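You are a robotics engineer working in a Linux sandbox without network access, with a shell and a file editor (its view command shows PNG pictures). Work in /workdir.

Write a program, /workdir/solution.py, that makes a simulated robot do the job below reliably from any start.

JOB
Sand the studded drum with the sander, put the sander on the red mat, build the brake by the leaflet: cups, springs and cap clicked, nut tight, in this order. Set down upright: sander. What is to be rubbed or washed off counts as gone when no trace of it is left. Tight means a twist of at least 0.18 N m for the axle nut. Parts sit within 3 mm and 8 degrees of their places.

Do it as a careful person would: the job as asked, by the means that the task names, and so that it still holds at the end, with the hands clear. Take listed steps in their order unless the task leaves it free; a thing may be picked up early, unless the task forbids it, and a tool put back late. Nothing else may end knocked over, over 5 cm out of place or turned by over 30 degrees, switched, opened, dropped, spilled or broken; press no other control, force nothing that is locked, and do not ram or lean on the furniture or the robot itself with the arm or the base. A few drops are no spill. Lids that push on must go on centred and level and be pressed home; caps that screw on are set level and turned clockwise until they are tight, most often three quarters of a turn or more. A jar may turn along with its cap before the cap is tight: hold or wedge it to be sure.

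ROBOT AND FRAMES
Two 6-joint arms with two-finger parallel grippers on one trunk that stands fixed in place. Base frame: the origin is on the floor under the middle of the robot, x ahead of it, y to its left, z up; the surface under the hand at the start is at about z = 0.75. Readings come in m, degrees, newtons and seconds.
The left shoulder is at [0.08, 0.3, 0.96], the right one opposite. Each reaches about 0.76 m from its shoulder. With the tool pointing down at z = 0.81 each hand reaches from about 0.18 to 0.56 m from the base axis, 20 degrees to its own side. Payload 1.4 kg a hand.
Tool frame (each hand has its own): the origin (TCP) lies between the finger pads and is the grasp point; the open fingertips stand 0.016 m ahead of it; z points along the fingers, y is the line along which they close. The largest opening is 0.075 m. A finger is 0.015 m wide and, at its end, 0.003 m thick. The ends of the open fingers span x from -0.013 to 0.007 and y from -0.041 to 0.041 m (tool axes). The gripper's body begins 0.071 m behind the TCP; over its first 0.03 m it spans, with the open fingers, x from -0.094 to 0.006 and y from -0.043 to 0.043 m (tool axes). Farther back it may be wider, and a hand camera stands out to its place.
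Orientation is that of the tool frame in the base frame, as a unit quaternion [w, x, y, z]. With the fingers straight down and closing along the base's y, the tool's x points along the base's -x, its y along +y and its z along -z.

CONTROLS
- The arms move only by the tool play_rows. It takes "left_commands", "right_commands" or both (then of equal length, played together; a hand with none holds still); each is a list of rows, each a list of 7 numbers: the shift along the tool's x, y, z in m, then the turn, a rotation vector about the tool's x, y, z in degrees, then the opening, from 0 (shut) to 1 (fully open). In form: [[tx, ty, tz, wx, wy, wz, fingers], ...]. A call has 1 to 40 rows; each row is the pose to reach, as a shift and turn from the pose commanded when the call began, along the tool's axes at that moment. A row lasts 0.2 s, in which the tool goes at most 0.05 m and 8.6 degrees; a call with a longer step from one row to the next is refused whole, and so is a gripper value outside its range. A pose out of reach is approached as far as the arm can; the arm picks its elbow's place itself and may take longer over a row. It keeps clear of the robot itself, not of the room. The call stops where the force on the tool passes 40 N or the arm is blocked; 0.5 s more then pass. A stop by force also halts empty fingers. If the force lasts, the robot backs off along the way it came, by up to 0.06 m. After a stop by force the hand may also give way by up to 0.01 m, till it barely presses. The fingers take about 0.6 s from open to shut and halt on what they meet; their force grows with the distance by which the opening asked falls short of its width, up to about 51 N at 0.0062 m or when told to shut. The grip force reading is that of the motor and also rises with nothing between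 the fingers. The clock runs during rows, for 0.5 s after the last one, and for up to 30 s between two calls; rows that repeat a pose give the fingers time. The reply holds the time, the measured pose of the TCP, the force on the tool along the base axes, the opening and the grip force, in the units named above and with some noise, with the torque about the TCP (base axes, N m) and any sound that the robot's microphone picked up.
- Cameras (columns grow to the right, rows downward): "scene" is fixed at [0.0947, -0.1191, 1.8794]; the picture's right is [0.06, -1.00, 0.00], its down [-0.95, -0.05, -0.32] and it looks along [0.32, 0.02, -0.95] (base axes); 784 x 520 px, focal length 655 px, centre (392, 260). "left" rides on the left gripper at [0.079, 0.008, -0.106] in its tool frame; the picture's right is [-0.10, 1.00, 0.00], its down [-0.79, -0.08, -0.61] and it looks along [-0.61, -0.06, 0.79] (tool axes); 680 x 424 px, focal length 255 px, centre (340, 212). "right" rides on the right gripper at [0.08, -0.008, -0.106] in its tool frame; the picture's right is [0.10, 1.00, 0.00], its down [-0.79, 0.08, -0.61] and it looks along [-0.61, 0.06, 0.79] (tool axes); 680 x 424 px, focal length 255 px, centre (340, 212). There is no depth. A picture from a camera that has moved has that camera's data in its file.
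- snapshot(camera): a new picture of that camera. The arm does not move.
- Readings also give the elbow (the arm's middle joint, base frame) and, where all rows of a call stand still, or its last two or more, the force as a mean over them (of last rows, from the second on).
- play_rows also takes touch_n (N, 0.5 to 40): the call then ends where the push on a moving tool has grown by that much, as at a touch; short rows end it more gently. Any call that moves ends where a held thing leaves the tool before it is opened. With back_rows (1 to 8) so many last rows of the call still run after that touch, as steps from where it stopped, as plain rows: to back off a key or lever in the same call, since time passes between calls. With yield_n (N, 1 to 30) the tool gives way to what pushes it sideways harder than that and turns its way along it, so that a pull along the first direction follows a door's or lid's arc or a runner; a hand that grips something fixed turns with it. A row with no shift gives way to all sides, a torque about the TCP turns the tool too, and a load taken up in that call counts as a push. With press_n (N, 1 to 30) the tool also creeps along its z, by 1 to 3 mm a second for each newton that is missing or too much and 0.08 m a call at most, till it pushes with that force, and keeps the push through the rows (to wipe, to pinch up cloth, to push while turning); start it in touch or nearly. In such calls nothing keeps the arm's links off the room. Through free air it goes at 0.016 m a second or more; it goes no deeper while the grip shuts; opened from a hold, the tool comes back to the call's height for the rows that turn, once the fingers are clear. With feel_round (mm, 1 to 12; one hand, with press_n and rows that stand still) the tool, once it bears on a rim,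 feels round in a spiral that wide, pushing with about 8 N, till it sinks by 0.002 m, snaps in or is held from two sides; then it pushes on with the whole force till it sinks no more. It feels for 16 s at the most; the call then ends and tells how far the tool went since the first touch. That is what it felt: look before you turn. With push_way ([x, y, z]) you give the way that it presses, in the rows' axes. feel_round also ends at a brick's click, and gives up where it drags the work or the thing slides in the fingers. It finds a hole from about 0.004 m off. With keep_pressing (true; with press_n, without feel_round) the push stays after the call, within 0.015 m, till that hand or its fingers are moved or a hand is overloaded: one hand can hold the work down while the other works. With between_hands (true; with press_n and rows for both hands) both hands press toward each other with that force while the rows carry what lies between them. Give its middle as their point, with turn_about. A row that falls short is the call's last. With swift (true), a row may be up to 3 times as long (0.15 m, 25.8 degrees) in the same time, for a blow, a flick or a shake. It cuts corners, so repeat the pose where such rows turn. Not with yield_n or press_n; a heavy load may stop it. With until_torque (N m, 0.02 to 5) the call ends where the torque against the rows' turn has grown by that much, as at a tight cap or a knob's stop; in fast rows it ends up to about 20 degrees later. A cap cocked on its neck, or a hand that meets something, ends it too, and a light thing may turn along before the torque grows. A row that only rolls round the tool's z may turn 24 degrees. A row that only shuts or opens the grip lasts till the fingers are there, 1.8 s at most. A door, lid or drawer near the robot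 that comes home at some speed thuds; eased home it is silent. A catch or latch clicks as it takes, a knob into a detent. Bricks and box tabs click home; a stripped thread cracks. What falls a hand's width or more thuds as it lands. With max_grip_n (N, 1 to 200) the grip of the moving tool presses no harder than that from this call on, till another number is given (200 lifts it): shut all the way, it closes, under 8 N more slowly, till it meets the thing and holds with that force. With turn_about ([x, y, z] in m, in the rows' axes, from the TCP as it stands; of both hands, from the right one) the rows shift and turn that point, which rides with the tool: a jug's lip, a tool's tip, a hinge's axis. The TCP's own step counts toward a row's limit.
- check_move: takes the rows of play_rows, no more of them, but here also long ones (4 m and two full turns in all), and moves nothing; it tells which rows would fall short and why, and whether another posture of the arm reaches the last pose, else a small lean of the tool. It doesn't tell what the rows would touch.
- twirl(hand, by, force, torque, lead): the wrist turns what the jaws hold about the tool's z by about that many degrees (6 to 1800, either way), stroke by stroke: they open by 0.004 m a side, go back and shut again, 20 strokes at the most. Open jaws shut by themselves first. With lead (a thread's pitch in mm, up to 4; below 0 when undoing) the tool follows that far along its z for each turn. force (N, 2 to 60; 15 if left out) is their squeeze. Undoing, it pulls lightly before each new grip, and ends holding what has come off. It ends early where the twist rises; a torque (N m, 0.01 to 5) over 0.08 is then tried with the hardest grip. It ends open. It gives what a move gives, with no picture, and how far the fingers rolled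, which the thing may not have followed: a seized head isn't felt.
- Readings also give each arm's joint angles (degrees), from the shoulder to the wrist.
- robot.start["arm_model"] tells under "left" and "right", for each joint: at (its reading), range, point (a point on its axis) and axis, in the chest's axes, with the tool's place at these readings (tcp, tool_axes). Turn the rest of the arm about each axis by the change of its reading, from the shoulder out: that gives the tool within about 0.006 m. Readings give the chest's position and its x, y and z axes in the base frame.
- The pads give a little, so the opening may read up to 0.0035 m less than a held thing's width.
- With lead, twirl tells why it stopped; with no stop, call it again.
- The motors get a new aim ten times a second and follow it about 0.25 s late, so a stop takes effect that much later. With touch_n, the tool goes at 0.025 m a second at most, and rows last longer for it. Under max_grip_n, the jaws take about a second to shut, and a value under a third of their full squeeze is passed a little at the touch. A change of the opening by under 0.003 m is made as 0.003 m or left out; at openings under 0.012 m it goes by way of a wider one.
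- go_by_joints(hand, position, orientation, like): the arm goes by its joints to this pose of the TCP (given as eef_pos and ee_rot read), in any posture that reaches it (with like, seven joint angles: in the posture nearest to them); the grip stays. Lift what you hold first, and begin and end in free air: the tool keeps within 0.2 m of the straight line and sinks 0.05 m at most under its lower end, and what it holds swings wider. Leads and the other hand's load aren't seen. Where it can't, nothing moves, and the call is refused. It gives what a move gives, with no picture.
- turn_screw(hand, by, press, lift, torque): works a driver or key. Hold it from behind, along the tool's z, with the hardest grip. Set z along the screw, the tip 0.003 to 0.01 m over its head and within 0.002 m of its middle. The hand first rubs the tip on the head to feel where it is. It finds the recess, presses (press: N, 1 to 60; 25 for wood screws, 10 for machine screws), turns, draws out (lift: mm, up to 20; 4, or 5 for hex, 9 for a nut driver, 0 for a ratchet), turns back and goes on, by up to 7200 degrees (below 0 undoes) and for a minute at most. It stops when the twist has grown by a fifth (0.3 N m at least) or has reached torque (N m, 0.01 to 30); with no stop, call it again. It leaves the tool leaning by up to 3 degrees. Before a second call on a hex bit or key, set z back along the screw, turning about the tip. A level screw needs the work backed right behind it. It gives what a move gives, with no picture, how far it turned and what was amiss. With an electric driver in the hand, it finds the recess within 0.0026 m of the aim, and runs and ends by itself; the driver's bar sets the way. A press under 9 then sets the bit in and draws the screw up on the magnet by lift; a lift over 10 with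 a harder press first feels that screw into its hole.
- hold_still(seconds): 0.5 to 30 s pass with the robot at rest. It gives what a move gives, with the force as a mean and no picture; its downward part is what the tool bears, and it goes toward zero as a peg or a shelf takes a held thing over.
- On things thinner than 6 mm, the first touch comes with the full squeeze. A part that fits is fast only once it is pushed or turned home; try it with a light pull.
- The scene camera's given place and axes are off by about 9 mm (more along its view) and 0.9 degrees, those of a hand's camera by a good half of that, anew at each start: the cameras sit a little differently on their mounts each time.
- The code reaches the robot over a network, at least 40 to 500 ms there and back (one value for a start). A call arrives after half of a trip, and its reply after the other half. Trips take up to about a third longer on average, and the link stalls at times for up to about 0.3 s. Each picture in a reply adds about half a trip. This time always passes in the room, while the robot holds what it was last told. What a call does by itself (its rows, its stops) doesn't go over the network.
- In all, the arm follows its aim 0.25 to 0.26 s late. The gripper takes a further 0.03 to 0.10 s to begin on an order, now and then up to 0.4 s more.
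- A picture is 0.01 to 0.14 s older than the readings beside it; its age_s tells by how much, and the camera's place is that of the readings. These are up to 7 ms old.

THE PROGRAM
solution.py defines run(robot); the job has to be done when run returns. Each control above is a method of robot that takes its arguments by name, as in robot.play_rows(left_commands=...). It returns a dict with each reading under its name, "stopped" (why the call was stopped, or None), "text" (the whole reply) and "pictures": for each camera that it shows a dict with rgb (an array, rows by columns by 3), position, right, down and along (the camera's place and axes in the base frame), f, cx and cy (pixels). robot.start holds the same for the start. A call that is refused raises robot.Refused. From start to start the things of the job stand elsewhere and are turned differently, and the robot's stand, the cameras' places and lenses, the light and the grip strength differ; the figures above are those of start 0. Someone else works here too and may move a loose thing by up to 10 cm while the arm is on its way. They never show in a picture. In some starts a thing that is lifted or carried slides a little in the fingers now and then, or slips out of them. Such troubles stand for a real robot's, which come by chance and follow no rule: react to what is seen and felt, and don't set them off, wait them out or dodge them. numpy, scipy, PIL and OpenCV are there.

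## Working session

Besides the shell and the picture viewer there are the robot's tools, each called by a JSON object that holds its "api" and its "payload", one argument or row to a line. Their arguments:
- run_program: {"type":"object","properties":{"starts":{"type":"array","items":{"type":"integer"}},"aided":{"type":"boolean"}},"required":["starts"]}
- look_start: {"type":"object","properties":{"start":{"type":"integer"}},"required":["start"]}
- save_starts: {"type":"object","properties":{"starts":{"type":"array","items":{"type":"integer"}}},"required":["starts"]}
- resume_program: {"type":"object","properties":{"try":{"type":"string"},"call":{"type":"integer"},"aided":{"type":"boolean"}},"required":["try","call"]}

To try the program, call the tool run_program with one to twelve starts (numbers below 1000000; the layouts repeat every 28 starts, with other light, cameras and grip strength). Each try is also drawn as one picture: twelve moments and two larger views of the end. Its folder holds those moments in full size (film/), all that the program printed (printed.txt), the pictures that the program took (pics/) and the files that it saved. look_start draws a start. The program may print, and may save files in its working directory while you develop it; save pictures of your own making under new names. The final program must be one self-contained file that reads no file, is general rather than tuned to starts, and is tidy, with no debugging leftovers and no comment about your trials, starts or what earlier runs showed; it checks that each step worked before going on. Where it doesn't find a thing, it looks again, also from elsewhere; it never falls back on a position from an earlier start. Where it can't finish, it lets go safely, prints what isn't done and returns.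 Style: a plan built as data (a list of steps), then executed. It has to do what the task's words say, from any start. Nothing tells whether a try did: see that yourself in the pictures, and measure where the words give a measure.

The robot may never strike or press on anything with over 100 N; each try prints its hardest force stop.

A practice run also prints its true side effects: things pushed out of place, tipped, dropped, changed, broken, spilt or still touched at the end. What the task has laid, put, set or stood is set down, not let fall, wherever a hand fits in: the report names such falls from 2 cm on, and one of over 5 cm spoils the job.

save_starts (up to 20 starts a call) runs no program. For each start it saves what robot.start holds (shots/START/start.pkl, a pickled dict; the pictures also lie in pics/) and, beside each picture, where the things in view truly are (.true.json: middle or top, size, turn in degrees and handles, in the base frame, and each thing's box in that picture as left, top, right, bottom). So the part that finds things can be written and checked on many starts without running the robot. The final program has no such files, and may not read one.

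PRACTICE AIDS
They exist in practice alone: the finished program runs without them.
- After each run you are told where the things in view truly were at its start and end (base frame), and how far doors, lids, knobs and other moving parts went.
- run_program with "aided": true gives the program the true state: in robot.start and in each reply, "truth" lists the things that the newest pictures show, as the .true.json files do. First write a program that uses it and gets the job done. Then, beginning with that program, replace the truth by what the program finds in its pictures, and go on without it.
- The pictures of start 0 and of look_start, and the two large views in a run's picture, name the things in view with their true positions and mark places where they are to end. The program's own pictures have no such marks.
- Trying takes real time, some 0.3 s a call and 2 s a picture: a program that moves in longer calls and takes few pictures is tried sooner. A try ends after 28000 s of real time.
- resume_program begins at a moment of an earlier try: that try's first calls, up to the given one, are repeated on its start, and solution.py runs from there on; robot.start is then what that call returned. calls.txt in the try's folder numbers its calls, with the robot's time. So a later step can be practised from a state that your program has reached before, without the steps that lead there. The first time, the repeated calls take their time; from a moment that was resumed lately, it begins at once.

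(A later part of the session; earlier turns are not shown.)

```bash
cd /workdir; cat src/j_cell.py src/k_route.py
```

```text
# ---------------------------------------------------------------------------------------------
# The cell: both hands and all known things; looking and travelling.
# ---------------------------------------------------------------------------------------------

# What belongs to the work station, in the plate's frame: two fixtures, and the neighbouring job with its leaflet.
FIXTURES = {RACK: shift(70, 200), STAND: shift(-180, -35)}
KEEP_OUT = np.concatenate([cloud(prism(box(*plan), 0, height, GREY).faces, 8) for plan, height in
                          (((-150, 40, -900, -540), 145), ((80, 260, -1000, -725), 280))])
ROUND_SPINDLE = cloud(prism(ring(25), DECK, SPINDLE_TOP + 20, GREY).faces, 6)   # kept clear of till a hand is measured
LOOSE_IN_HAND = np.array([0.5, 0.15, 0.5, 1.0, 1.2, 0.7])
SLID_IN_HAND = np.array([3.0, 0.3, 3.0, 2.0, 8.0, 2.0])
SLIPS = np.array([(0, 0, drop, 0, swing, 0) for drop, swing in ((0, -8), (0, 8), (0, -16), (0, 16), (-3, 0), (3, 0), (-6, 0), (6, 0))])
NUDGED = np.array([8.0, 8.0, 0.0, 0.0, 0.0, 6.0])


def unroll(spring, picture, eye, pose, hiders):
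    """A coil looks the same however it is rolled: rolls a spring to where its hooks show, and tells whether it did."""
    rolls = np.arange(-180, 180, 6)
    points = apply(inv(eye) @ pose @ rx(rolls), HOOK_LINE).reshape(-1, 3)
    redness = np.log(picture.smooth + 8) @ np.float32(PAINTS["red"])
    on, beside = (picture.sample(picture.project(points[:, None] + np.c_[ring(radius), np.zeros(16)]), redness)
                  for radius in (1.1, 4.5))
    ridges = (np.percentile(on, 85, axis=1) - np.percentile(beside, 65, axis=1)) * 2
    shown = (picture.shows(points) & ~hidden(points, apply(inv(eye), hiders))
             & ~hidden(3 * points, apply(inv(eye) @ pose, SPRING_COIL.faces)))
    scores = np.where(shown, ridges.clip(0, 1) - 0.3, 0).reshape(len(rolls), -1).sum(1)
    scores = ndimage.uniform_filter1d(scores, 3, mode="wrap") * (np.abs(rolls) <= (66 if spring.holder else 180))
    if scores.max() > 1 and abs(rolls[scores.argmax()]) > 20: LOG("roll", rolls[scores.argmax()], float(scores.max()), float(scores[np.abs(rolls) < 20].max()), TT(spring))
    if scores.max() < max(scores[np.abs(rolls) < 20].max(), 0.9) + 1.3:
        return False
    spring.base = spring.base @ rx(rolls[scores.argmax()])
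    return True


class Watcher:
    """The fixed camera over the bench."""

    side, held, sights, fingers = "scene", None, [], NO_FACES

    def __init__(self, robot, belief):
        self.robot, self.belief, self.told = robot, belief, Picture(robot.start["pictures"]["scene"]).told
        belief.reset("scene", [6.0, 6.0, 10.0, 0.7, 0.7, 0.7])

    def camera(self, x):
        return self.belief.stepped(x, "scene", self.told, self.told)

    @property
    def eye(self):
        return self.camera(self.belief.mean)[0]

    def snapshot(self):
        return Picture(self.robot.snapshot(camera="scene")["pictures"]["scene"])


class Cell:
    def __init__(self, robot):
        self.robot, self.belief = robot, Belief()
        self.watcher = Watcher(robot, self.belief)
        self.hands = [Hand(robot, self.belief, side) for side in SIDES]
        self.things, self.plate = [], None
        self.fitted, self.clicked = {}, set()   # the thing in each seat; the things that have clicked home
        self.lost, self.setbacks = set(), 0     # the things that have to be found again; the failed tries at this step

    def add(self, kind, pose, sigma):
        self.things.append(Thing(self.belief, kind, pose, sigma))
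        return self.things[-1]

    def the(self, kind):
        return next(thing for thing in self.things if thing.kind is kind)

    @property
    def marks(self):
        """What shows where the brake is."""
        return [thing for thing in self.things if thing.kind is DRUM and thing.holder is self.plate] or [self.plate]

    def other(self, hand):
        return self.hands[1 - self.hands.index(hand)]

    def room(self, hand, without=()):
        points = [apply(thing.pose, thing.kind.points) for thing in self.things
                  if thing not in without and not isinstance(thing.holder, Hand)]
        if self.other(hand).stays:
            points.append(self.other(hand).points)
        points.append(apply(self.plate.pose, KEEP_OUT) if self.plate else np.zeros((1, 3)))
        if self.plate and not hand.measured:
            points.append(apply(self.plate.pose, ROUND_SPINDLE))
        held = hand.held
        load = apply(inv(hand.pose) @ held.pose, held.kind.points[::len(held.kind.points) // 250 + 1]) if held else np.zeros((0, 3))
        return Room(hand, np.concatenate(points), load)

    def travel(self, hand, goal, jaws=None):
        """Goes to a pose by a free way."""
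        if not self.other(hand).parked and not self.other(hand).stays:
            self.park(self.other(hand))
        self.move(hand, goal, jaws)

    def move(self, hand, goal, jaws=None):
        opening = hand.opening if jaws is None else max(jaws, hand.opening)
        way = self.room(hand).way(hand.pose, goal, opening)
        if way is None:
            hand.shunned.append(goal)
            raise NoWay(f"no free way for the {hand.side} hand")
        joints = [hand.joints_for(pose) for pose in way]
        hand.parked = False
        trouble = hand.follow(joints + joints[-1:], jaws)
        LOG("moved", hand.side[0], len(joints), np.abs(hand.joints - joints[-1]).max(), np.linalg.norm((hand.pose - goal)[:3, 3]))
        if trouble or np.abs(hand.joints - joints[-1]).max() > 6:
            raise Failed(f"the {hand.side} hand was held up on its way")

    def back_off(self, hand, distance):
        hand.go(self.room(hand).clear_of(hand.pose, distance), 12)
        hand.sync()

    def park(self, hand):
        s = SIDES[hand.side]
        self.move(hand, tool_pose([260, s * 580, 220], s * 55, 28))
        hand.parked = True

    def park_all(self):
        for hand in self.hands:
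            if not hand.parked:
                self.park(hand)

    def hiders(self, camera):
        """What of the robot may hide things from a camera."""
        return np.concatenate([hand.body if hand is camera else hand.solid for hand in self.hands])

    def follow_slip(self, hand, picture, hiders):
        """A held thing may have slid or swung in the fingers; if so, it starts afresh from where its edges fit best."""
        belief, thing = self.belief, hand.held
        block, sights = belief.blocks[thing], [thing.sight, *hand.sights]
        thing.loosen(LOOSE_IN_HAND)
        unmoved, cov = belief.fit(picture, hand.camera, sights, hiders, 0, SPREADS[1:]), belief.cov.copy()
        if unmoved.scores[0] > 0.75 or unmoved.counts[0] < 15:
            return
        thing.loosen(SLID_IN_HAND)
        fits = [belief.fit(picture, hand.camera, sights, hiders, 0, SPREADS[2:], step @ np.eye(len(cov))[block])
                for step in [-belief.mean[block], *SLIPS]]

        def evidence(fit):
            return (fit.scores[0] - 0.5) * min(fit.counts[0] / unmoved.counts[0], 1)

        best, belief.cov = max(fits, key=lambda fit: evidence(fit) - fit.surprise / 60), cov
        LOG("slip?", thing.kind.name, f"{evidence(unmoved) + 0.5:.2f} {evidence(best) + 0.5:.2f}", unmoved.mean[block], best.mean[block])
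        if evidence(best) > evidence(unmoved) + 0.08:
            belief.reset(thing, 2 * LOOSE_IN_HAND, best.mean[block])

    def look(self, hand, things, reach=0, picture=None, least=0.42, spreads=SPREADS, heights=()):
        """Takes a picture and sharpens the belief by it; tells whether the things were where they are thought to be.

        heights: the last of the things is also tried at these, over the place that it was put at.
        """
        picture, eye = picture or hand.snapshot(), inv(hand.eye)
        near = [thing for thing in self.things if thing not in things
                and picture.shows(apply(eye @ thing.pose, thing.kind.points[::40])).any()]
        hiders = np.concatenate([self.hiders(hand)] + [apply(thing.pose, thing.kind.shape.faces) for thing in near])
        if hand.held in things:
            spreads = spreads[things == [hand.held]:]
            self.follow_slip(hand, picture, np.concatenate([hiders] + [apply(thing.pose, thing.kind.shape.faces)
                                                                      for thing in things if thing is not hand.held]))

        def fitted(things, reach, limit=8):
            sights = [thing.sight for thing in things] + hand.sights
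            lift = np.eye(len(self.belief.mean))[self.belief.blocks[things[-1]]][2]
            fit = max((self.belief.fit(picture, hand.camera, sights, hiders, reach, spreads, lead * lift)
                       for lead in (0, *(heights - lift @ self.belief.mean))),
                      key=lambda fit: fit.scores[len(things) - 1] - fit.surprise / 60)
            if any(unroll(thing, picture, hand.camera(fit.mean)[0], thing.frame(fit.mean)[0], np.r_[hiders, hand.fingers])
                   for thing in things if thing.kind is SPRING):
                fit = self.belief.fit(picture, hand.camera, sights, hiders, reach, spreads)
            good = fit.surprise < limit and all(score > least - (thing is self.plate) * len(self.fitted) / 100 or count < 15
                                                for score, count, thing in zip(fit.scores, fit.counts, things))
            DEBUG(self, hand, picture, things, fit, good)
            return fit, good

        fit, good = fitted(things, reach, 8 if all(thing.holder or thing is self.plate for thing in things) else 5)
        for loose in things:
            if not good and loose is not self.plate and loose.holder in (None, hand):
                loose.loosen(SLID_IN_HAND if loose.holder else NUDGED)
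                fit, good = fitted(sorted(things, key=lambda thing: thing is not loose), max(reach, 16))
        if good:
            self.belief.accept(fit)
        return good


# ---------------------------------------------------------------------------------------------
# Routes: which hand takes a thing by which grasp, and where it is set down for a new grasp.
# ---------------------------------------------------------------------------------------------

REGRASP_COST = 1.5
FREE_BENCH = box(-215, 100, -390, 340)   # in the plate's frame
BEARING_TOP, COIL_FLAT = 12.0, 4.8
ACROSS_BEARING = ((0, 6.5), (0, -6.5), (8, 0), (-8, 0))


@dataclass
class Leg:
    """One carry: the thing counts as lying at `source` for the grasp, and is put at `target`."""
    hand: Hand
    grasp: Grasp
    source: np.ndarray
    target: np.ndarray
    final: bool


class Holds:
    """The cost of holding a thing at each of some places by each hand and grasp; rough until it is checked."""

    def __init__(self, rooms, pairs, places, spare, costs=0.0, rise=0.0):
        self.rooms, self.pairs, self.places = rooms, pairs, places
        self.openings = np.minimum([grasp.width + spare for _, grasp in pairs], FULL_OPENING)
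        self.grasps = np.array([grasp.pose for _, grasp in pairs])
        self.lifts = np.array([shift(z=grasp.above * bool(rise)) for _, grasp in pairs])
        self.costs = np.zeros((*places.shape[:2], len(pairs))) + costs
        for (hand, room), place in itertools.product(rooms.items(), range(len(places))):
            own = np.array([pair[0] is hand for pair in pairs])
            self.costs[place][:, own] += room.bounds(self.tools(places[place, :, None], own), self.openings[own], rise)
        self.checked = self.costs == np.inf
        self.best = self.costs.min(1)

    def tools(self, poses, pairs):
        return self.lifts[pairs] @ poses @ self.grasps[pairs]

    def turn(self, place, pair):
        return self.costs[place, :, pair].argmin()

    def pose(self, place, pair):
        return self.places[place, self.turn(place, pair)]

    def check(self, place, pair):
        """Makes a cost exact; tells whether it was so already."""
        key = place, self.turn(place, pair), pair
        if self.checked[key]:
            return True
        self.costs[key] += self.rooms[self.pairs[pair][0]].crowding(self.tools(self.places[key[:2]], pair), self.openings[pair]) - 0.15
        self.checked[key], self.best[place, pair] = True, self.costs[place, :, pair].min()
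        return False

    def choose(self):
        """The best hand, grasp and pose of the thing for the first place, or None."""
        while not self.check(0, self.best[0].argmin()):
            pass
        pair = self.best[0].argmin()
        LOG("choose", self.best[0, pair], self.pairs[pair][0].side, lean(self.pairs[pair][1].pose))
        return (*self.pairs[pair], self.pose(0, pair)) if self.best[0, pair] < np.inf else None


def best_hold(cell, thing, grasps, spare):
    rooms = {hand: cell.room(hand, [thing]) for hand in cell.hands}
    pairs = [(hand, grasp) for hand in cell.hands for grasp in grasps]
    costs = [grasp.cost + hand.parked / 2 for hand, grasp in pairs]
    return pairs and Holds(rooms, pairs, (thing.pose @ thing.kind.turns)[None], spare, costs).choose()


def open_places(cell, thing, allowed=lambda place: True):
    """Places on the bench that have room for a thing, each with its cost."""
    others = np.concatenate([apply(other.pose, other.kind.points[::4])[:, :2] for other in cell.things if other is not thing])
    size = np.linalg.norm(thing.kind.points - thing.kind.middle, axis=1).max()
    low, high = FREE_BENCH[0] + size / 3, FREE_BENCH[2] - size / 3
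    grid = apply(cell.plate.pose, np.mgrid[low[0]:high[0]:15, low[1]:high[1]:15, 0:1].reshape(3, -1).T) * [1, 1, 0]
    space = cKDTree(others).query(grid[:, :2])[0] - size
    reach = np.min([np.abs(np.linalg.norm((grid - shoulder(side))[:, :2], axis=1) - 380) for side in SIDES], 0)
    costs, places = np.clip(1 - space / 45, 0, None), []
    for k in np.argsort(costs + reach / 400):
        if space[k] > 8 and len(places) < 10 and all(np.linalg.norm(grid[k] - place) > 70 for place, _ in places) and allowed(grid[k]):
            places.append((grid[k], costs[k]))
    return places


def bench_spots(cell, thing, allowed=lambda place: True):
    """Poses in which a thing can lie on an open part of the bench, each with its cost."""
    yaws = np.arange(0, 360 / (2 if thing.kind in (CYLINDER, SANDER) else 1), 30) if len(thing.kind.turns) < 4 else [0]
    return [(shift(*place) @ rz(yaw) @ lying(thing.kind, 0), cost) for place, cost in open_places(cell, thing, allowed) for yaw in yaws]


def spots_for(cell, thing):
    """Where a thing can be set down for a new grasp."""
    kind = thing.kind
    spots = bench_spots(cell, thing)
    if kind is CYLINDER:
        spots += [(cell.plate.pose @ shift(x, y, DECK) @ rz(yaw), 0.5)
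                  for x in (-30, 30) for y in (-42, 42) for yaw in range(0, 180, 15)]
    if kind is SPRING:
        spots += [(pose @ rx(48), cost) for pose, cost in spots[:36]]
        for bearing in (other for other in cell.things if other.kind is BEARING and not other.holder):
            room, top = cell.room(cell.hands[0], [thing, bearing]), shift(*apply(bearing.pose, [0, 0, BEARING_TOP + COIL_FLAT]))
            poses = [top @ rz(yaw) @ shift(*aside) @ rx(roll)
                     for roll, end in ((0, 180), (60, 360)) for yaw in range(0, end, 30) for aside in ACROSS_BEARING]
            spots += [(pose, 0.3) for pose in poses if room.gap(apply(pose, kind.points[::5])) > 8]
    return spots


def route(cell, thing, goals, rise, strictness=4.0):
    """The first leg of the best way to bring a thing to one of some poses, or None; seats are entered from a rise."""
    kind, holder = thing.kind, thing.holder
    rooms = {hand: cell.room(hand, [thing]) for hand in cell.hands}
    pairs = [(hand, grasp) for hand in cell.hands for grasp in kind.grasps]
    if holder in cell.hands:
        pairs += [(holder, holder.grasp), (holder, replace(holder.grasp, pose=inv(thing.pose) @ holder.pose))]
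    own_costs = np.array([grasp.cost for _, grasp in pairs])
    last_costs = np.array([grasp.last for _, grasp in pairs])
    ends = Holds(rooms, pairs, np.array([goals]), *((3, last_costs, rise) if rise else (kind.spare,)))
    first = Holds(rooms, pairs, (thing.pose @ kind.turns)[None], kind.spare, own_costs)
    if holder in cell.hands:
        first.costs[:], first.checked[:] = np.inf, True
        first.costs[0, 0, -2:] = strictness * (0.2 if holder.grasp.above else 1), 0   # as it was meant, and as it is
        if twist(pairs[-1][1].pose, holder.grasp.pose) > 25:
            first.costs[0, 0, -2] = np.inf
        first.best = first.costs.min(1)
    spots, spot_costs = zip(*spots_for(cell, thing))
    stops = Holds(rooms, pairs, np.array(spots)[:, None] @ kind.turns, kind.spare)
    retake = np.where(np.arange(len(pairs)) < 2 * len(kind.grasps), own_costs, np.inf)
    for count in itertools.count():
        to_go, tables = ends.best[0], []
        for _ in range(3):
            takes = stops.best + (retake + to_go)
            puts = stops.best + (takes.min(1) + spot_costs + REGRASP_COST)[:, None]
            tables.append((to_go, takes, puts))
            to_go = np.minimum(to_go, puts.min(0))
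        pair = (first.best[0] + to_go).argmin()
        total = first.best[0, pair] + to_go[pair]
        if total == np.inf:
            return None
        steps = [(first, 0, pair)]
        for direct, takes, puts in tables[::-1]:
            if puts[:, pair].min() < direct[pair]:
                spot = puts[:, pair].argmin()
                steps += [(stops, spot, pair), (stops, spot, takes[spot].argmin())]
                pair = steps[-1][2]
        steps.append((ends, 0, pair))
        if all([holds.check(place, pair) for holds, place, pair in steps]):
            holds, place, pair = steps[1]
            LOG("route", kind.name, total, count, *[f"{pairs[p][0].side[0]}{p % len(kind.grasps)}@{h.pose(s, p)[:3, 3].round().astype(int)}:{h.best[s, p]:.1f}" for h, s, p in steps])
            return Leg(*pairs[pair], first.pose(0, pair), holds.pose(place, pair), holds is ends)
```

```bash
cd /workdir; cat src/i_kinds.py src/h_room.py
```

```text
# ---------------------------------------------------------------------------------------------
# Kinds of things, and the ways to take hold of them.
# ---------------------------------------------------------------------------------------------


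@dataclass(eq=False)
class Grasp:
    pose: np.ndarray    # of the tool, in the thing's frame
    width: float
    cost: float = 0.0
    last: float = 0.0   # the further cost of fitting the thing with this grasp
    above: float = 0.0  # how far above its seat the thing has to be let go
    roll: float = 0.0   # how far the jaws roll the thing about its x as they shut


@functools.cache
def pinch(floor, pitch, depth=11.0):
    """The tool at a pitch, gripping the z axis `depth` ahead of the TCP, with the fingertips down to floor."""
    pose = ry(180 - pitch) @ shift(z=-depth)
    return shift(z=floor - apply(pose, FINGER_CORNERS)[:, 2].min()) @ pose


def touch(height, pitch, opening=0.0):
    """The tool at a pitch, with the lower edge of its fingertips at a height on the z axis."""
    return Grasp(shift(z=height) @ ry(180 - pitch) @ shift(*-TIP_EDGE), opening, (pitch / 30) ** 2)


TIP_EDGE = np.array([4.6, 0.0, 16.7])
PITCHES = (0, 10, 20, 28, 35, 42, 48, 54, 61, 66)
ALL_PITCHES = (-42, -30, -15, *PITCHES)   # what lies close to the robot is taken with the fingers pointing back


def upright_grasps(width, floor, depth=11.0, cost=0.0, **costs):
    return [Grasp(pinch(floor, pitch, depth), width, cost + (pitch < 0), **costs) for pitch in ALL_PITCHES]


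def spins(count):
    return rz(np.arange(count) * 360 / count)


# Paints: the mix of the logarithms of red, green and blue that is about 1 higher on a thing than on the bench.
PAINTS = {"olive": (-10.8, 24.7, -14.8), "white": (0.5, 0.6, 0.9), "grey": (-3.0, 0, 3.0), "shiny": (-0.9, 0.5, 1.9), "black": (-1.7, -0.3, 1.1),
          "dark": (-0.9, -0.4, 0.1), "red": (1.9, -3.8, 1.9), "yellow": (-2.2, 4.4, -2.2), "brass": (-5.5, 11, -5.5),
          "tan": (2.5, 1.5, 0), "rust": (3.0, 0, -2.0), "copper": (4.5, -14, 9.5)}


@dataclass(eq=False)
class Kind:
    name: str
    shape: Shape
    paint: str
    turns: np.ndarray   # under which it looks the same
    grasps: list = ()
    spare: float = 12.0  # how much wider than itself the jaws come down on it
    weight: float = 0.0
    touches: list = ()   # of the fingertips, to press it home
    tugs: list = ()      # pinches that are good only to draw it along
    lies: list = (np.eye(4),)   # the poses in which it rests
    faint: int = 1              # how hard it is to tell by its paint
    nearby: list = (np.eye(4),)   # the steps from a place that its paint shows, at which its edges are tried
    waist: float = np.inf       # beyond this, along its x, it is dark

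    def points(self):
        size = np.ptp(self.shape.faces)
        return cloud(self.shape.faces, 1.6 if size < 150 else 2.2 if size < 300 else 8)

    def middle(self):
        return (self.points.min(0) + self.points.max(0)) / 2


def shoe_grasps(face):
    """Across the rim and lining; face: -1 for the shoe that lies turned over."""
    return [Grasp(rz(face * angle) @ shift(y=-69.8 * face) @ rz(way) @ pinch(3.6, pitch), 6.0, abs(angle) / 80 + (pitch < 0))
            for angle in (-26, -13, 13, 26) for way in (0, 180) for pitch in ALL_PITCHES[:-2]]


def spring_grasps():
    """The coil has six flats; a grip on two of them cannot roll."""
    rolls = {30: 0.0, 90: 0.0, 150: 0.0, 120: 1.5, 50: 1.0, 72: 1.0, 108: 1.0, 15: 1.5, 0: 1.5}
    return [Grasp(shift(x) @ rx(roll) @ pinch(floor, pitch, 13), 9.6, abs(x) / 60 + (3 + floor) / 3 + rolls[abs(roll)],
                  0.0 if abs(roll) == 30 else np.inf)
            for roll in {sign * roll for roll in rolls for sign in (1, -1)}
            for x, floor in ((0, -3), (0, -1.5), (-12, -3), (-12, -1.5), (-20, -3), (-20, -1.5), (-25, -3), (0, 0))
            for pitch in PITCHES[1:-2]]


SPRING_TUGS = [Grasp(shift(x) @ rx(roll) @ rz(skew) @ pinch(-4, pitch, 14), width + abs(skew) * slope, abs(skew) / 60 + abs(x) / 30)
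               for x, width, slope in ((0, 22, 0.5), (-14, 22, 0.5), (-32, 20, 0.3), (-39, 20, 0.15))
               for roll in (72, -72, 120, -120, 180) for skew in range(-50, 51, 10) for pitch in (20, 35, 42, 46, 50)]
SPRING_TUGS += [Grasp(shift(-33) @ rx(roll) @ rz(skew) @ shift(14) @ pinch(-4.3, pitch, 14), 0, 1.5 + abs(abs(skew) - 90) / 60)   # raking its wire
                for roll in (72, -72, 120, -120, 180) for skew in (*range(60, 121, 10), *range(-120, -59, 10)) for pitch in (35, 42, 46, 50)]
CYLINDER_TUGS = [Grasp(shift(-15, 0, BARREL_HEIGHT) @ rx(tilt) @ rz(skew) @ ry(180 - pitch) @ shift(z=-13), 16 + abs(skew) / 4,
                       abs(tilt) / 60 + abs(skew) / 30)
                 for tilt in range(-60, 61, 10) for skew in (0, -10, 10, -20, 20) for pitch in range(6, 87, 8)]


PLATE = Kind("plate", PLATE_SHAPE, "olive", spins(1))
LEAFLET = Kind("leaflet", LEAFLET_SHAPE, "white", spins(1), nearby=[shift(x, y) for x in (-25, 0, 25, 50) for y in (-25, 0, 25)])
RACK = Kind("rack", RACK_SHAPE, "tan", spins(2))
STAND = Kind("stand", STAND_SHAPE, "tan", spins(2))
MAT = Kind("red mat", MAT_SHAPE, "red", spins(2))
SANDER = Kind("sander", SANDER_SHAPE, "yellow", spins(2),
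              [Grasp(rz(90) @ pinch(18, pitch, 6), 57.0, last=abs(pitch - 30) / 15) for pitch in PITCHES]
              + upright_grasps(28, 18, 6, last=2.5))
CYLINDER = Kind("wheel cylinder", CYLINDER_SHAPE, "copper", spins(2),
                [Grasp(shift(x, 0, BARREL_HEIGHT) @ rx(tilt) @ pinch(-4 if tilt else -7, pitch, 9), 21.7,
                       abs(tilt) / 60 + abs(x) / 6 + (pitch < 0), (abs(tilt) > 15) / 2 if abs(tilt) < 30 and not x else np.inf,
                       roll=tilt * abs(tilt) / 62)
                 for x in (0, -12) for tilt in (0, -12, 12, -22, 22, -35, 35) for pitch in ALL_PITCHES], tugs=CYLINDER_TUGS, waist=13.2, faint=2)
RIGHT_SHOE = Kind("right shoe", SHOE_SHAPE, "black", spins(1), shoe_grasps(1), lies=[shift(z=14)])
LEFT_SHOE = Kind("left shoe", SHOE_SHAPE.placed(rx(180)), "black", spins(1), shoe_grasps(-1), lies=[shift(z=14)])
SHOES = (RIGHT_SHOE, LEFT_SHOE)
CUP = Kind("cup", CUP_SHAPE, "brass", spins(24),
           [grasp for floor in (2.5, 5) for grasp in upright_grasps(17, floor, cost=floor / 10)]
           + upright_grasps(17, 8, 13, cost=1.0, last=2.0, above=5.5),
           touches=[touch(12, pitch) for pitch in PITCHES[1:]])
SPRING = Kind("spring", SPRING_SHAPE, "red", spins(2), spring_grasps(), 7.0, lies=[shift(z=5.2) @ rx(72), shift(z=16.2)], tugs=SPRING_TUGS,
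              touches=[replace(straddle, pose=rx(roll) @ rz(skew) @ straddle.pose, cost=straddle.cost + abs(skew) / 30 + abs(roll) / 15)
                       for skew in (0, -15, 15, -30, 30) for roll in (0, -8, 8) for pitch in PITCHES[1:]
                       for straddle in [touch(3.5, pitch, 6.0 / np.cos(np.radians(skew)))]])
BEARING = Kind("bearing", BEARING_SHAPE, "grey", spins(24),
               upright_grasps(42, 2.5) + upright_grasps(42, 7, 13, cost=0.5, above=7.0)
               + [Grasp(shift(y=wall) @ pinch(7, pitch, 14), 13.5, 4.0, np.inf) for wall in (14.2, -14.2) for pitch in PITCHES[:7]],
               touches=[touch(12, pitch, 29) for pitch in PITCHES])
SPACER = Kind("spacer", SPACER_SHAPE, "dark", spins(24), upright_grasps(26.7, 20, 6))
DRUM = Kind("drum", DRUM_SHAPE, "grey rust", spins(4), 
            [Grasp(rz(skew) @ grasp.pose, grasp.width, abs(skew) / 30) for skew in (0, -12, 12) for grasp in upright_grasps(HUB_WIDTH, 73, 5)],
            faint=2, nearby=rz(np.arange(0, 90, 18)))
WASHER = Kind("washer", WASHER_SHAPE, "grey shiny", spins(24), 
              upright_grasps(32, -1.5, 13, above=4.0) + upright_grasps(32, 0, 13, cost=0.5, above=2.5)
              + upright_grasps(32, -1.5, 13, cost=1.0, above=7.0), 8.0,
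              lies=[np.eye(4), shift(z=12)])
NUT = Kind("nut", NUT_SHAPE, "brass", spins(6), upright_grasps(21.8, 2.5))
CAP = Kind("cap", CAP_SHAPE, "grey shiny", spins(24), upright_grasps(49.7, 10, 8), touches=[touch(30, pitch) for pitch in PITCHES[1:]],
           tugs=[Grasp(shift(x) @ pinch(floor, pitch, 14), 50, abs(x) / 8) for x in (0, -4, -8) for floor in (12, 16, 19) for pitch in range(50, 61, 2)])



def tipped(kind, roll, width, floor, turns=1, aside=0.0):
    """The kind of a thing that has fallen over about its x. It is taken along that axis, or across it where room is short."""
    shape = kind.shape.placed(rx(roll))
    low, high = shape.faces.min((0, 1)), shape.faces.max((0, 1))
    grasps = [replace(grasp, pose=shift(y=aside) @ rz(way) @ grasp.pose) for way in (90, -90) for grasp in upright_grasps(width, floor)]
    grasps += [replace(grasp, pose=rz(way) @ grasp.pose) for way in (0, 180) for grasp in upright_grasps(high[1] - low[1], floor, cost=0.5)]
    nearby = [rz(way) @ shift(y=y) for way in (0, 180) for y in (-9, 0, 9)] if turns == 1 else kind.nearby
    return Kind(kind.name, shape.placed(shift(0, -(low[1] + high[1]) / 2, -low[2])), kind.paint, spins(turns), grasps,
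                faint=kind.faint, nearby=nearby, waist=kind.waist)


TIPPED = (tipped(CUP, 90, 17, 2.5, 2), tipped(NUT, 90, 25, 4, 2), tipped(SPACER, 90, 26.7, 6, 2), tipped(CYLINDER, 94.5, 37.9, 4),
          tipped(SANDER, 93, 60, 8, aside=10), tipped(SANDER, 180, 60, 10, 2))
# ---------------------------------------------------------------------------------------------
# Room: what stands in the arms' way, and ways round it.
# ---------------------------------------------------------------------------------------------


def cloud(faces, spacing=3.0):
    """Points all over some triangles."""
    counts = np.ceil(np.linalg.norm(faces - np.roll(faces, 1, 1), axis=2).max(1) / spacing + 1e-6).astype(int)
    points = []
    for n in np.unique(counts):
        shares = np.array([(i, j, n - i - j) for i in range(n + 1) for j in range(n + 1 - i)]) / n
        points.append((shares @ faces[counts == n]).reshape(-1, 3))
    points = np.concatenate(points)
    return points[np.unique(np.round(points / spacing * 1.2).astype(int), axis=0, return_index=True)[1]]


FINGER_CLOUDS = {s: np.r_[cloud(shape.faces[shape.faces[..., 2].min(1) > -4], 2.2), cloud(shape.faces, 7)]
                 for s, shape in FINGERS.items()}
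FINGER_CORNERS = np.unique(FINGERS[1].faces.reshape(-1, 3), axis=0)
HAND_BALLS = np.array([(x, y, -86, 15) for x in np.linspace(-81, -7, 6) for y in np.linspace(-30, 30, 5)]
                      + [(x, y, -62, 9) for x in np.linspace(-72, -3, 6) for y in (-25, 25)]
                      + [(-44, y, z, 38) for y, z in ((-12, -115), (12, -115), (0, -140), (0, -166))]
                      + [(x, 0, -114, 14) for x in (10, 30, 50)] + [(84, y, -112, 24) for y in (-8, 8)], float)
HEELS = np.array([(-94.0, y, -71) for y in (-43, 43)])   # the corners of the gripper's body
ALL_ROUND = unit(cloud(prism(box(-1, 1, -1, 1), -1, 1, GREY).faces, 0.6))
ARM_RADIUS, WAY_MARGIN = 42.0, 18.0
PLATFORM = np.array([168.0, 132.0])   # x of the front edge and z of the top of the robot's own stand


def finger_points(opening):
    return np.concatenate([points + [0, s * opening / 2, 0] for s, points in FINGER_CLOUDS.items()])


def finger_height(poses, opening):
    """How high the fingers' lowest point is over the bench."""
    up = poses[..., 2, :3].copy()
    up[..., 1] = -np.abs(up[..., 1])
    return (up @ FINGER_CORNERS.T).min(-1) + up[..., 1] * opening / 2 + poses[..., 2, 3]


def way_back(pose):
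    """The way back from a pose of the tool: as upright as the jaws allow."""
    closing = pose[..., :3, 1]
    return unit(UP - closing * closing[..., 2:])


def backed(pose, distance):
    moved = pose.copy()
    moved[..., :3, 3] += way_back(pose) * distance
    return moved


def strain(joints):
    """The cost of a posture: near the arm's full stretch, near a joint's end, or far twisted."""
    room = np.minimum(joints - JOINT_RANGE[0], JOINT_RANGE[1] - joints)
    ends = (np.clip(1 - room / [20, 20, 35, 20, 20, 15], 0, 1) ** 2).sum(-1) * 3
    return np.nan_to_num(ends + np.abs(joints[..., 4] - 90) / 90 + np.abs(joints[..., 5]) / 150, nan=np.inf, posinf=np.inf)


class Room:
    """The obstacles for one hand, as points; load: points of what it holds, in the tool's frame."""

    def __init__(self, hand, points, load=np.zeros((0, 3))):
        self.side, self.load, self.shunned = hand.side, load, hand.shunned
        self.unfoot, self.error = inv(hand.foot(hand.belief.mean)), hand.error(hand.belief.mean)
        self.tree = cKDTree(points, balanced_tree=False, compact_nodes=True)

    def gap(self, points, radii=0.0, far=20.0):
        bound = far + np.max(radii)
        distances = self.tree.query(points, eps=0.05, distance_upper_bound=bound)[0]
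        return (distances.clip(0, bound) - radii).min(-1, initial=far)

    def joints(self, poses):
        """The joint angles for poses; NaN where the arm cannot take them or the hand meets the robot or the bench."""
        joints = inverse(self.side, self.unfoot @ poses)
        both = np.stack([joints, joints - self.error])
        fits = np.asarray(((both > JOINT_RANGE[0] + 2) & (both < JOINT_RANGE[1] - 2)).all((0, -1)))
        centres, radii = apply(poses[fits], HAND_BALLS[:, :3]), HAND_BALLS[:, 3]
        stand = np.linalg.norm(np.maximum(centres[..., ::2] - PLATFORM, 0), axis=-1)
        foot = np.linalg.norm(np.maximum(centres - shoulder(self.side), [-np.inf, -np.inf, 0]), axis=-1) - 108
        fits[fits] = (np.minimum.reduce([stand, foot, centres[..., 2] + 8]) - radii).min(-1) > 3
        fits[fits] = apply(poses[fits], HEELS)[..., 2].min(-1) > 4
        return np.where(fits[..., None], joints, np.nan)

    def arm_gap(self, poses, joints):
        elbow, wrist, swing = (link[..., :3, 3] for link in link_poses(self.side, joints)[2:5])
        centres = np.concatenate([np.linspace(elbow, wrist, 8), np.linspace(wrist, swing, 3)[1:]])
        return np.minimum(self.gap(np.moveaxis(centres, 0, -2), ARM_RADIUS),
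                          self.gap(apply(poses, HAND_BALLS[:, :3]), HAND_BALLS[:, 3]))

    def free(self, poses, opening):
        """The least free space round the arm, the fingers and the load, for each of some poses."""
        joints = self.joints(poses)
        points = apply(poses, np.r_[finger_points(opening)[::3], self.load])
        gaps = np.minimum.reduce([self.arm_gap(poses, np.nan_to_num(joints)), self.gap(points), points[..., 2].min(-1)])
        return np.where(np.isnan(joints).any(-1), -100.0, gaps)

    def bounds(self, poses, opening, rise=0.0):
        """What speaks against the tool's being at poses, and some way above them, as far as the arm and the bench go."""
        height = finger_height(poses, opening)
        costs, open_ones = np.full(height.shape, np.inf), (height > -0.6) & (poses[..., 2, 2] < -0.1)
        costs[open_ones] = strain(self.joints(poses[open_ones])) + np.clip(1 - height[open_ones] / 1.5, 0, None) / 2
        open_ones = costs < np.inf
        costs[open_ones] += np.where(np.isnan(self.joints(backed(poses[open_ones], 25))).any(-1), np.inf, 0)
        if rise:
            costs[open_ones] = np.maximum(costs[open_ones], strain(self.joints(shift(z=rise) @ poses[open_ones])))
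        return costs

    def crowding(self, pose, opening):
        """What speaks against a pose, and the way to it, for the things around."""
        arm = self.arm_gap(pose, self.joints(pose))
        if arm < 3:
            return np.inf
        fingers = self.gap(apply(np.stack([backed(pose, back) for back in range(0, 41, 10)]), finger_points(opening)), far=6).min()
        likeness = sum(np.exp(-np.square(pose_step(inv(other) @ pose) / [30, 30, 30, 15, 15, 15]).sum()) for other in self.shunned)
        return np.inf if fingers < 1.4 else 2 * max(1 - arm / 15, 0) + 2 * max(1 - fingers / 5, 0) + 2 * likeness

    def raised(self, pose, height, opening=None):
        """The pose at no less than a height, moved aside as far as the arm and, given an opening, the room need."""
        asides = np.r_[[[0, 0]], *(ring(radius, 8) for radius in (15, 35, 60, 100, 140))]
        outward = rz(heading(pose[:3, 3] - shoulder(self.side)))
        poses = np.repeat(pose[None], len(asides), 0)
        poses[:, :3, 3] += apply(outward, np.c_[asides, np.full(len(asides), max(height - pose[2, 3], 0))])
        costs = np.linalg.norm(asides, axis=1) + np.where(np.isnan(self.joints(poses)).any(1), np.inf, 0)
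        near = np.argsort(costs, kind="stable")[:17]
        if opening is not None and costs[near[0]] < np.inf:
            costs[near] -= 4 * self.free(poses[near], opening)
        return poses[near[costs[near].argmin()]] if costs[near[0]] < np.inf else pose

    def clear_of(self, pose, distance):
        """The pose drawn back from a grasp by a distance, or by as much of it as the arm can."""
        poses = np.array([backed(pose, share * distance) for share in (1, 0.85, 0.7, 0.5, 0.3, 0)])
        return poses[np.isnan(self.joints(poses)).any(1).argmin()]

    def stretch(self, first, second):
        """Poses between two, evenly spread in the joints."""
        ends = inverse(self.side, self.unfoot @ np.stack([first, second]))
        if np.isnan(ends).any():
            return second[None]
        count = int(max(row_count(first, second, 20), np.abs(ends[1] - ends[0]).max() / 5)) + 1
        return inv(self.unfoot) @ forward(self.side, np.linspace(*ends, count + 1)[1:])

    def way(self, start, goal, opening):
        """Poses that lead to a goal, as low as the room allows; None if there is no way."""
        ends = np.stack([start, goal])
        spaces = self.free(ends, opening)
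        if spaces[1] < -5:
            return None
        best, least = None, -15.0
        for height in [None, *np.arange(ends[:, 2, 3].min() + 25, 380, 25)]:
            stops = [start, goal] if height is None else [start, *(self.raised(end, height, opening) for end in ends), goal]
            poses = np.concatenate([self.stretch(*pair) for pair in itertools.pairwise(stops)])
            distances = np.linalg.norm(poses[:, None, :3, 3] - ends[:, :3, 3], axis=2)
            needed = np.where(spaces > -100, spaces - 3 + 0.25 * distances, np.where(distances < 30, -100, WAY_MARGIN))
            gaps = self.free(poses, opening)
            spare = (gaps - needed.min(1).clip(None, WAY_MARGIN)).min()
            if spare >= 0:
                return poses
            if spare > least + 1 and gaps.min() > min(spaces.min() - 2, 3):
                best, least = poses, spare
        LOG("NARROW", least, spaces)
        return best
```

```bash
cd /workdir; cat src/q_survey.py; tmp/lg 083_147 395 470 "" 200 | head -120
```

```text
# ---------------------------------------------------------------------------------------------
# The survey: the plate is found, the hands are measured against it, and then all else is sought.
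# ---------------------------------------------------------------------------------------------

SIGHT_LINE = unit([-0.25, 0.0, 1.0])   # from a hand's camera, clear of the fingers
AHEAD, WORK_AREA = box(200, 1000, -500, 600), box(-320, 360, -500, 520)
SURVEY_SPOTS = ((-170, 320), (30, 300), (220, 300), (100, 110), (-170, 110), (-160, -110), (40, -240), (-160, -340))
WANTED = (DRUM, MAT, SANDER, RIGHT_SHOE, LEFT_SHOE, CAP, BEARING, BEARING, SPACER, WASHER, SPRING, SPRING, NUT, CUP, CUP, CYLINDER)
JUST_FOUND = np.array([6, 6, 0.3, 0.05, 0.05, 3])
LEAST_MERITS = (1.6, 1.55, 1.45, 1.3)   # of a find, round by round


def outlooks(cell, hand, point, facing=None):
    """Ever new poses from which a hand's camera has a point in clear view, rather from where it is facing; each with its cost."""
    yaw, pitch, swing, distance = np.mgrid[-45:46:15, -15:56:10, -20:21:20, 170:531:30].reshape(4, -1)
    poses = rz(heading(point - shoulder(hand.side)) + yaw) @ ry(180 - pitch) @ rx(swing)
    poses[:, :3, 3] = point - apply(poses, [hand.mount[:3, 3]])[:, 0] - distance[:, None] * (poses[:, :3, :3] @ SIGHT_LINE)
    room = cell.room(hand)
    joints = room.joints(poses)
    costs = strain(joints) + np.abs(distance - 230) / 50 + np.abs(pitch - 10) / 40 + np.where(poses[:, 2, 3] > 135, 0, np.inf)
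    if facing is not None:
        costs += np.degrees(np.arccos(-poses[:, :3, :3] @ SIGHT_LINE @ facing)) / 6
    near = point + unit(apply(poses, [hand.mount[:3, 3]])[:, 0] - point)[:, None] * np.arange(45, 130, 12)[:, None]
    costs[costs < np.inf] += 3 * (1 - room.gap(near[costs < np.inf]) / 20)   # for what stands in the line of sight
    while costs.min() < np.inf:
        k = costs.argmin()
        if room.free(poses[k:k + 1], FULL_OPENING)[0] >= WAY_MARGIN:
            yield costs[k], poses[k]
            costs += 4 * np.exp(-np.nansum(np.square(joints - joints[k]), axis=1) / 30 ** 2)
        costs[k] = np.inf


def next_view(outlook):
    for _, pose in outlook:
        return pose
    raise Failed("there is no clear view")


def view_from(cell, camera, doubt=0.5):
    picture = camera.snapshot()
    if cell.plate:
        cell.look(camera, cell.marks, 0, picture)
    held = [apply(hand.held.pose, hand.held.kind.shape.faces) for hand in cell.hands if hand.held]
    return View(picture, camera.eye, np.concatenate([cell.hiders(camera), camera.fingers, *held]), doubt)


def views_of(cell, spots, ranks):
    """Views of some spots on the bench, from the outlooks of some ranks of the better hand, and a view of it all."""
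    shots, views = [], []
    for spot, rank in itertools.product(spots, ranks):
        options = [(*option, hand) for hand in cell.hands for option in itertools.islice(outlooks(cell, hand, spot), rank, rank + 1)]
        shots += sorted(options, key=lambda option: option[0])[:1]
    for _, pose, hand in sorted(shots, key=lambda shot: (shot[2].parked, shot[2].side)):
        with contextlib.suppress(NoWay):
            cell.travel(hand, pose, None if hand.held else FULL_OPENING)
            views.append(view_from(cell, hand))
    cell.park_all()
    return views + [view_from(cell, cell.watcher)]


def seek(cell, wanted, spots):
    """Finds a thing for each of some kinds: first at some spots, then all over the bench and from other sides."""
    wanted, views = list(wanted), []
    for attempt, least in enumerate(LEAST_MERITS):
        views += views_of(cell, spots, [attempt])
        search, spots = Search(cell.plate.pose, WORK_AREA, views, cell.things), []
        for kind in list(wanted):
            merit, like, pose = search.find(SHOES if kind in SHOES else [kind], 4 + attempt)
            pose = pose @ rz(0 if like is kind else 180)
            LOG("seek", attempt, kind.name, f"{merit:.2f}", apply(inv(cell.plate.pose), pose[:3, 3]), search.last)
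            if merit > least:
                search.note(kind, pose)
                cell.add(kind, pose, doubt_of(kind))
                wanted.remove(kind)
            else:
                spots += [apply(pose, kind.middle)] if kind is not LEAFLET else survey_spots(cell)[4:6]
        if not wanted:
            return
        if attempt and LEAFLET not in wanted:
            spots += survey_spots(cell)
    raise Failed(f"the {wanted[0].name} is nowhere to be seen")


def doubt_of(kind):
    """About a thing that has just been found where it lies flat."""
    return JUST_FOUND + (kind is SPRING or kind in TIPPED) * np.array([0, 0, 0.3, 3, 3, 0])


def find_again(cell, thing):
    """Finds a thing that has been moved or has fallen; it may lie on its side, or on top of others."""
    place, name = apply(thing.pose, thing.kind.middle) * [1, 1, 0], thing.kind.name
    on_plate = np.linalg.norm((place - cell.plate.pose[:3, 3])[:2]) < 100
    kinds = [kind for kind in dict.fromkeys(WANTED + TIPPED) if kind.name == name]
    others = [other for other in cell.things if other is not thing]
    thing.put(shift(*place) @ lying(thing.kind, 0), JUST_FOUND)
    views, spots = views_of(cell, [place + SHOE_WEB * on_plate * UP], [0, 1]), []
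    for attempt, least in enumerate(LEAST_MERITS):
        if attempt:
            views += views_of(cell, spots, [attempt + 1])
        merit, kind, pose = Search(cell.plate.pose, WORK_AREA, views, others).find(kinds, 4 + attempt)
        doubt, middle = doubt_of(kind), apply(pose, kind.middle)
        least -= 0.35 * (kind is thing.kind and np.hypot(*(middle - place)[:2]) < 10)   # it has stayed where it was
        LOG("again", attempt, name, kind in TIPPED, f"{merit:.2f}", middle)
        spots = [middle] + survey_spots(cell) * (attempt == 1)
        if thing.kind not in (DRUM, MAT) and (merit < least or cell.room(cell.hands[0], [thing]).gap(apply(pose, kind.points)) < 10):
            perched = Rummage(place if merit < least else middle, views, others, name).find(kinds, 4 + attempt)
            LOG("perched", perched[1] in TIPPED, f"{perched[0]:.2f}", pose_step(perched[2]))
            spots += [apply(perched[2], kind.middle)]
            if perched[0] > merit + 0.08:
                (merit, kind, pose), doubt = perched, ASTRAY
        if merit > least:
            thing.kind = kind
            return thing.put(pose, doubt)
    raise Hopeless(f"the {name} is nowhere to be seen")


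def survey_spots(cell):
    return [apply(cell.plate.pose, [*spot, 0]) for spot in SURVEY_SPOTS]


def find_fingers(cell, hand):
    """The fingers in a hand's picture show where its camera sits."""
    belief, picture = cell.belief, hand.snapshot()
    ways = np.eye(len(belief.mean))[belief.blocks[hand.side, "mount"]][:3]
    fits = [belief.fit(picture, hand.camera, hand.sights, hand.body, 0, (8, *SPREADS), step @ ways)
            for step in itertools.product((-6, 0, 6), (-6, 0, 6), (-12, 0, 12))]
    belief.accept(max(fits, key=lambda fit: sum(fit.scores) - fit.surprise / 30))


def find_plate(cell):
    """Finds the plate with cameras that are not yet measured."""
    views = [view_from(cell, cell.watcher, 1.0)]
    for hand in cell.hands:
        hand.forget()
        find_fingers(cell, hand)
        hand.go(shift(z=max(185 - hand.pose[2, 3], 0)) @ hand.pose @ ry(-15))
        hand.sync()
    for yaw in (-15, 10, -40):
        for hand in cell.hands:
            side = SIDES[hand.side]
            cell.move(hand, tool_pose([330, side * 200, 235], side * yaw, 15))
            views.append(view_from(cell, hand, 4.0))
            cell.park(hand)
        views.append(view_from(cell, cell.watcher, 1.0))
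        search = Search(np.eye(4), AHEAD, views)
        merit, _, pose = search.find([PLATE], 8)
        LOG("plate", merit, pose_step(pose), search.last)
        if merit > 1.1:
            return cell.add(PLATE, shift(*pose[:2, 3]), [15, 15, 0.7, 0.01, 0.01, 6])
    raise Failed("the backing plate is nowhere to be seen")


def turn_plate(cell, hand, picture):
    """Turns the plate's pose to where its pins fit a picture best."""
    base = shift(*cell.plate.base[:2, 3])

    def merit(yaw):
        cell.plate.base = base @ rz(yaw)
        return cell.belief.fit(picture, hand.camera, [cell.plate.sight], hand.solid, 60, (12, 8, *SPREADS)).scores[0]

    cell.plate.base = base @ rz(max(range(-60, 61, 10), key=merit))


def measure_hand(cell, hand, first):
    """Looks at the plate from several sides, which shows the arm's and the camera's errors."""
    good = 0
    for _, pose in itertools.islice(outlooks(cell, hand, apply(cell.plate.pose, [0, 0, 60])), 12):
        with contextlib.suppress(NoWay):
            cell.travel(hand, pose)
            picture = hand.snapshot()
            if first and not good:
                turn_plate(cell, hand, picture)
            good += cell.look(hand, [cell.plate], 60 if good < 3 else 10, picture, 0.53, (12, 8, *SPREADS))
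        if good == 5:
            hand.measured = True
            return
    raise Failed(f"the {hand.side} hand cannot make out the backing plate")


def nearer_hand(cell, thing):
    return min(cell.hands, key=lambda hand: distance_from(hand, thing))


def tell_shoes_apart(cell):
    """The shoes are mirror images with much the same outline; a close look at each shows which is which."""
    shoes = [cell.the(kind) for kind in SHOES]
    views = views_of(cell, [apply(shoe.pose, shoe.kind.middle) for shoe in shoes], [0])
    search = Search(cell.plate.pose, WORK_AREA, views, [thing for thing in cell.things if thing not in shoes])
    ways = [[(*search.tried(kind, shoe.pose @ rz(0 if kind is shoe.kind else 180)), kind) for shoe, kind in zip(shoes, kinds)]
            for kinds in (SHOES, SHOES[::-1])]
    LOG("shoes", [[round(float(f[0]), 2) for f in way] for way in ways])
    for shoe, (_, pose, kind) in zip(shoes, max(ways, key=lambda way: way[0][0] + way[1][0])):
        shoe.kind = kind
        shoe.put(pose, JUST_FOUND)


def survey(cell):
    cell.things, cell.plate, cell.lost = [], None, set()
    cell.plate = find_plate(cell)
    nearer = nearer_hand(cell, cell.plate)
    measure_hand(cell, nearer, True)
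    measure_hand(cell, cell.other(nearer), False)
    cell.park_all()
    cell.look(cell.watcher, [cell.plate], 24)
    for kind, pose in FIXTURES.items():
        cell.add(kind, cell.plate.pose @ pose, RESTING)
    seek(cell, [LEAFLET], apply(cell.plate.pose, [(30, 120, 60), (30, -120, 60)]))
    seek(cell, WANTED, survey_spots(cell))
    tell_shoes_apart(cell)
[395] look r plate:0.60/276 f0.81 s2.2 
[396] moved r 17 0.4 3.6
[397] look r plate:0.61/147 f0.78 s1.8 
[398] moved r 19 1.1 7.1
[399] look s plate:0.68/662 f0.68 s0.5 
[399] again 2 cup True 0.93 [893.6 532.1 8 ]
[399] perched True 1.70 [541.3 37.7 46.5 3.8 0.6 9.8]
[399] FAILED click the right cup on the cup is out of reach stand_up:1894 fetch:1868
[400] moved l 29 2.1 9.5
[401] look l plate:0.60/498 f0.82 s1.6 
[402] moved l 15 0.5 2.4
[403] look l plate:0.57/362 f0.77 s1.4 
[404] moved l 33 0.8 1.8
[405] look s plate:0.69/662 f0.69 s0.5 
[405] again 0 cup False 0.70 [705.1 7.3 5.6]
[405] perched True 1.44 [540.3 46.9 47 5.3 0.3 7.5]
[406] moved l 29 1.1 9.0
[407] look l plate:0.54/364 f0.80 s0.9 
[408] moved l 29 0.8 2.7
[409] moved r 32 0.8 6.6
[410] look r plate:0.60/255 f0.80 s1.3 
[411] moved r 32 0.8 5.2
[412] look s plate:0.68/662 f0.68 s0.5 
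[412] again 1 cup True 1.13 [347.3 419.7 8 ]
[412] perched True 1.50 [542.7 31.8 45.9 -1.2 22.9 167.9]
[413] moved l 11 0.3 1.6
[414] look l plate:0.58/445 f0.81 s1.1 
[415] moved l 17 1.1 4.6
[416] look l plate:0.55/41 f0.76 s1.1 
[417] moved l 14 0.5 1.5
[418] look l plate:0.61/364 f0.78 s1.8 
[419] moved l 8 0.6 5.2
[420] look l plate:0.70/60 f0.81 s1.9 
[421] moved l 8 1.4 4.2
[422] look l plate:0.61/437 f0.78 s1.9 
[423] moved l 10 1.0 4.1
[424] look l plate:0.66/205 f0.58 s1.0 
[425] moved l 14 1.1 5.8
[426] look l plate:0.54/363 f0.81 s1.1 
[427] moved l 29 0.9 4.0
[428] moved r 26 0.5 3.0
[429] look r plate:0.70/391 f0.75 s1.2 
[430] moved r 9 0.6 4.1
[431] look r plate:0.60/311 f0.82 s1.9 
[432] moved r 17 0.5 2.5
[433] look r plate:0.61/156 f0.79 s1.6 
[434] moved r 19 0.4 3.2
[435] look s plate:0.68/662 f0.68 s0.5 
[435] again 2 cup True 1.05 [890.7 530.7 8.1]
[435] perched True 1.45 [542.7 31.8 46 -1.3 22.9 167.9]
[436] moved l 19 0.7 2.5
[437] look l plate:0.00/0 f0.81 s0.6 
[438] moved l 30 2.7 3.5
[439] look l plate:0.56/383 f0.75 s1.0 
[440] moved l 36 0.5 3.1
[441] look s plate:0.68/662 f0.68 s0.5 
[441] again 3 cup True 1.16 [881.9 533.5 8 ]
[441] perched True 1.46 [542.1 32.9 45.5 2.5 19.3 169.8]
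[441] FAILED click the right cup on the cup is out of reach stand_up:1894 fetch:1868
[442] moved l 30 2.6 8.3
[443] look l plate:0.59/502 f0.79 s1.4 
[444] moved l 21 1.8 4.5
[445] look l plate:0.60/405 f0.81 s1.9 
[446] moved l 34 1.0 5.1
[447] look s plate:0.68/662 f0.68 s0.5 
[447] again 0 cup True 0.91 [601.1 258.6 8.1]
[447] perched True 1.42 [541.9 46.9 45.7 6.8 -0.8 6.2]
[448] moved l 24 0.6 5.2
[449] look l plate:0.60/389 f0.58 s1.6 
[450] moved l 21 0.9 3.8
[451] look l plate:0.56/441 f0.80 s1.6 
[452] moved l 29 0.7 3.4
[453] look s plate:0.68/662 f0.68 s0.5 
[453] again 1 cup True 1.35 [346.6 417.6 8.1]
[453] perched True 1.67 [542.4 36.9 45.5 3.5 2.3 8.9]
[453] FAILED click the right cup on the cup is out of reach stand_up:1894 fetch:1868
[454] moved l 30 1.7 7.7
[455] look l plate:0.58/500 f0.80 s1.1 
[456] moved l 18 1.3 6.7
[457] look l plate:0.57/357 f0.79 s1.0 
[458] moved l 33 0.8 4.3
[459] look s plate:0.67/662 f0.67 s0.5 
[459] again 0 cup True 1.03 [345.5 417.6 8.1]
[459] perched True 1.38 [543.8 32.6 41.3 2.4 16 170 ]
[460] moved l 12 1.4 6.6
[461] look l plate:0.64/69 f0.82 s1.0 
[462] moved l 18 0.9 9.0
[463] look l plate:0.54/421 f0.82 s1.5 
[464] moved l 29 0.6 2.1
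[465] look s plate:0.68/662 f0.68 s0.5 
[465] again 1 cup True 0.96 [805 502.8 8.1]
[465] perched True 1.58 [543.7 36.9 43.8 3.7 0.7 12.9]
[465] FAILED click the right cup on the cup is out of reach stand_up:1894 fetch:1868
[466] moved l 30 1.1 9.5
[467] look l plate:0.58/507 f0.80 s1.2 
[468] moved l 18 1.5 5.5
[469] look l plate:0.58/358 f0.80 s1.0 
[470] moved l 33 0.8 4.1
```

```bash
cd /workdir; grep -nE "FAILED|saved" runs/083_start147/log.txt | cut -c1-170 | head -40
```

```text
106:[69] saved before 1 69
198:[132] saved before 2 132
210:[144] saved before 3 144
266:[219] saved before 4 219
297:[252] saved before 5 252
321:[275] saved before 6 275
368:[325] FAILED click the right cup on the cup is not in its seat fit:3119 press_home:3091 check_seat:3055
428:[364] FAILED click the right cup on the cup is out of reach stand_up:1894 fetch:1868
487:[399] FAILED click the right cup on the cup is out of reach stand_up:1894 fetch:1868
558:[441] FAILED click the right cup on the cup is out of reach stand_up:1894 fetch:1868
581:[453] FAILED click the right cup on the cup is out of reach stand_up:1894 fetch:1868
604:[465] FAILED click the right cup on the cup is out of reach stand_up:1894 fetch:1868
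663:[500] FAILED click the right cup on the cup is out of reach stand_up:1894 fetch:1868
722:[535] FAILED click the right cup on the cup is out of reach stand_up:1894 fetch:1868
782:[571] FAILED click the right cup on the cup is out of reach stand_up:1894 fetch:1868
805:[583] FAILED click the right cup on the cup is out of reach stand_up:1894 fetch:1868
864:[618] FAILED click the right cup on the cup is out of reach stand_up:1894 fetch:1868
888:[631] FAILED click the right cup on the cup is out of reach stand_up:1894 fetch:1868
948:[667] FAILED click the right cup on the cup is out of reach stand_up:1894 fetch:1868
1008:[703] FAILED click the right cup on the cup is out of reach stand_up:1894 fetch:1868
```

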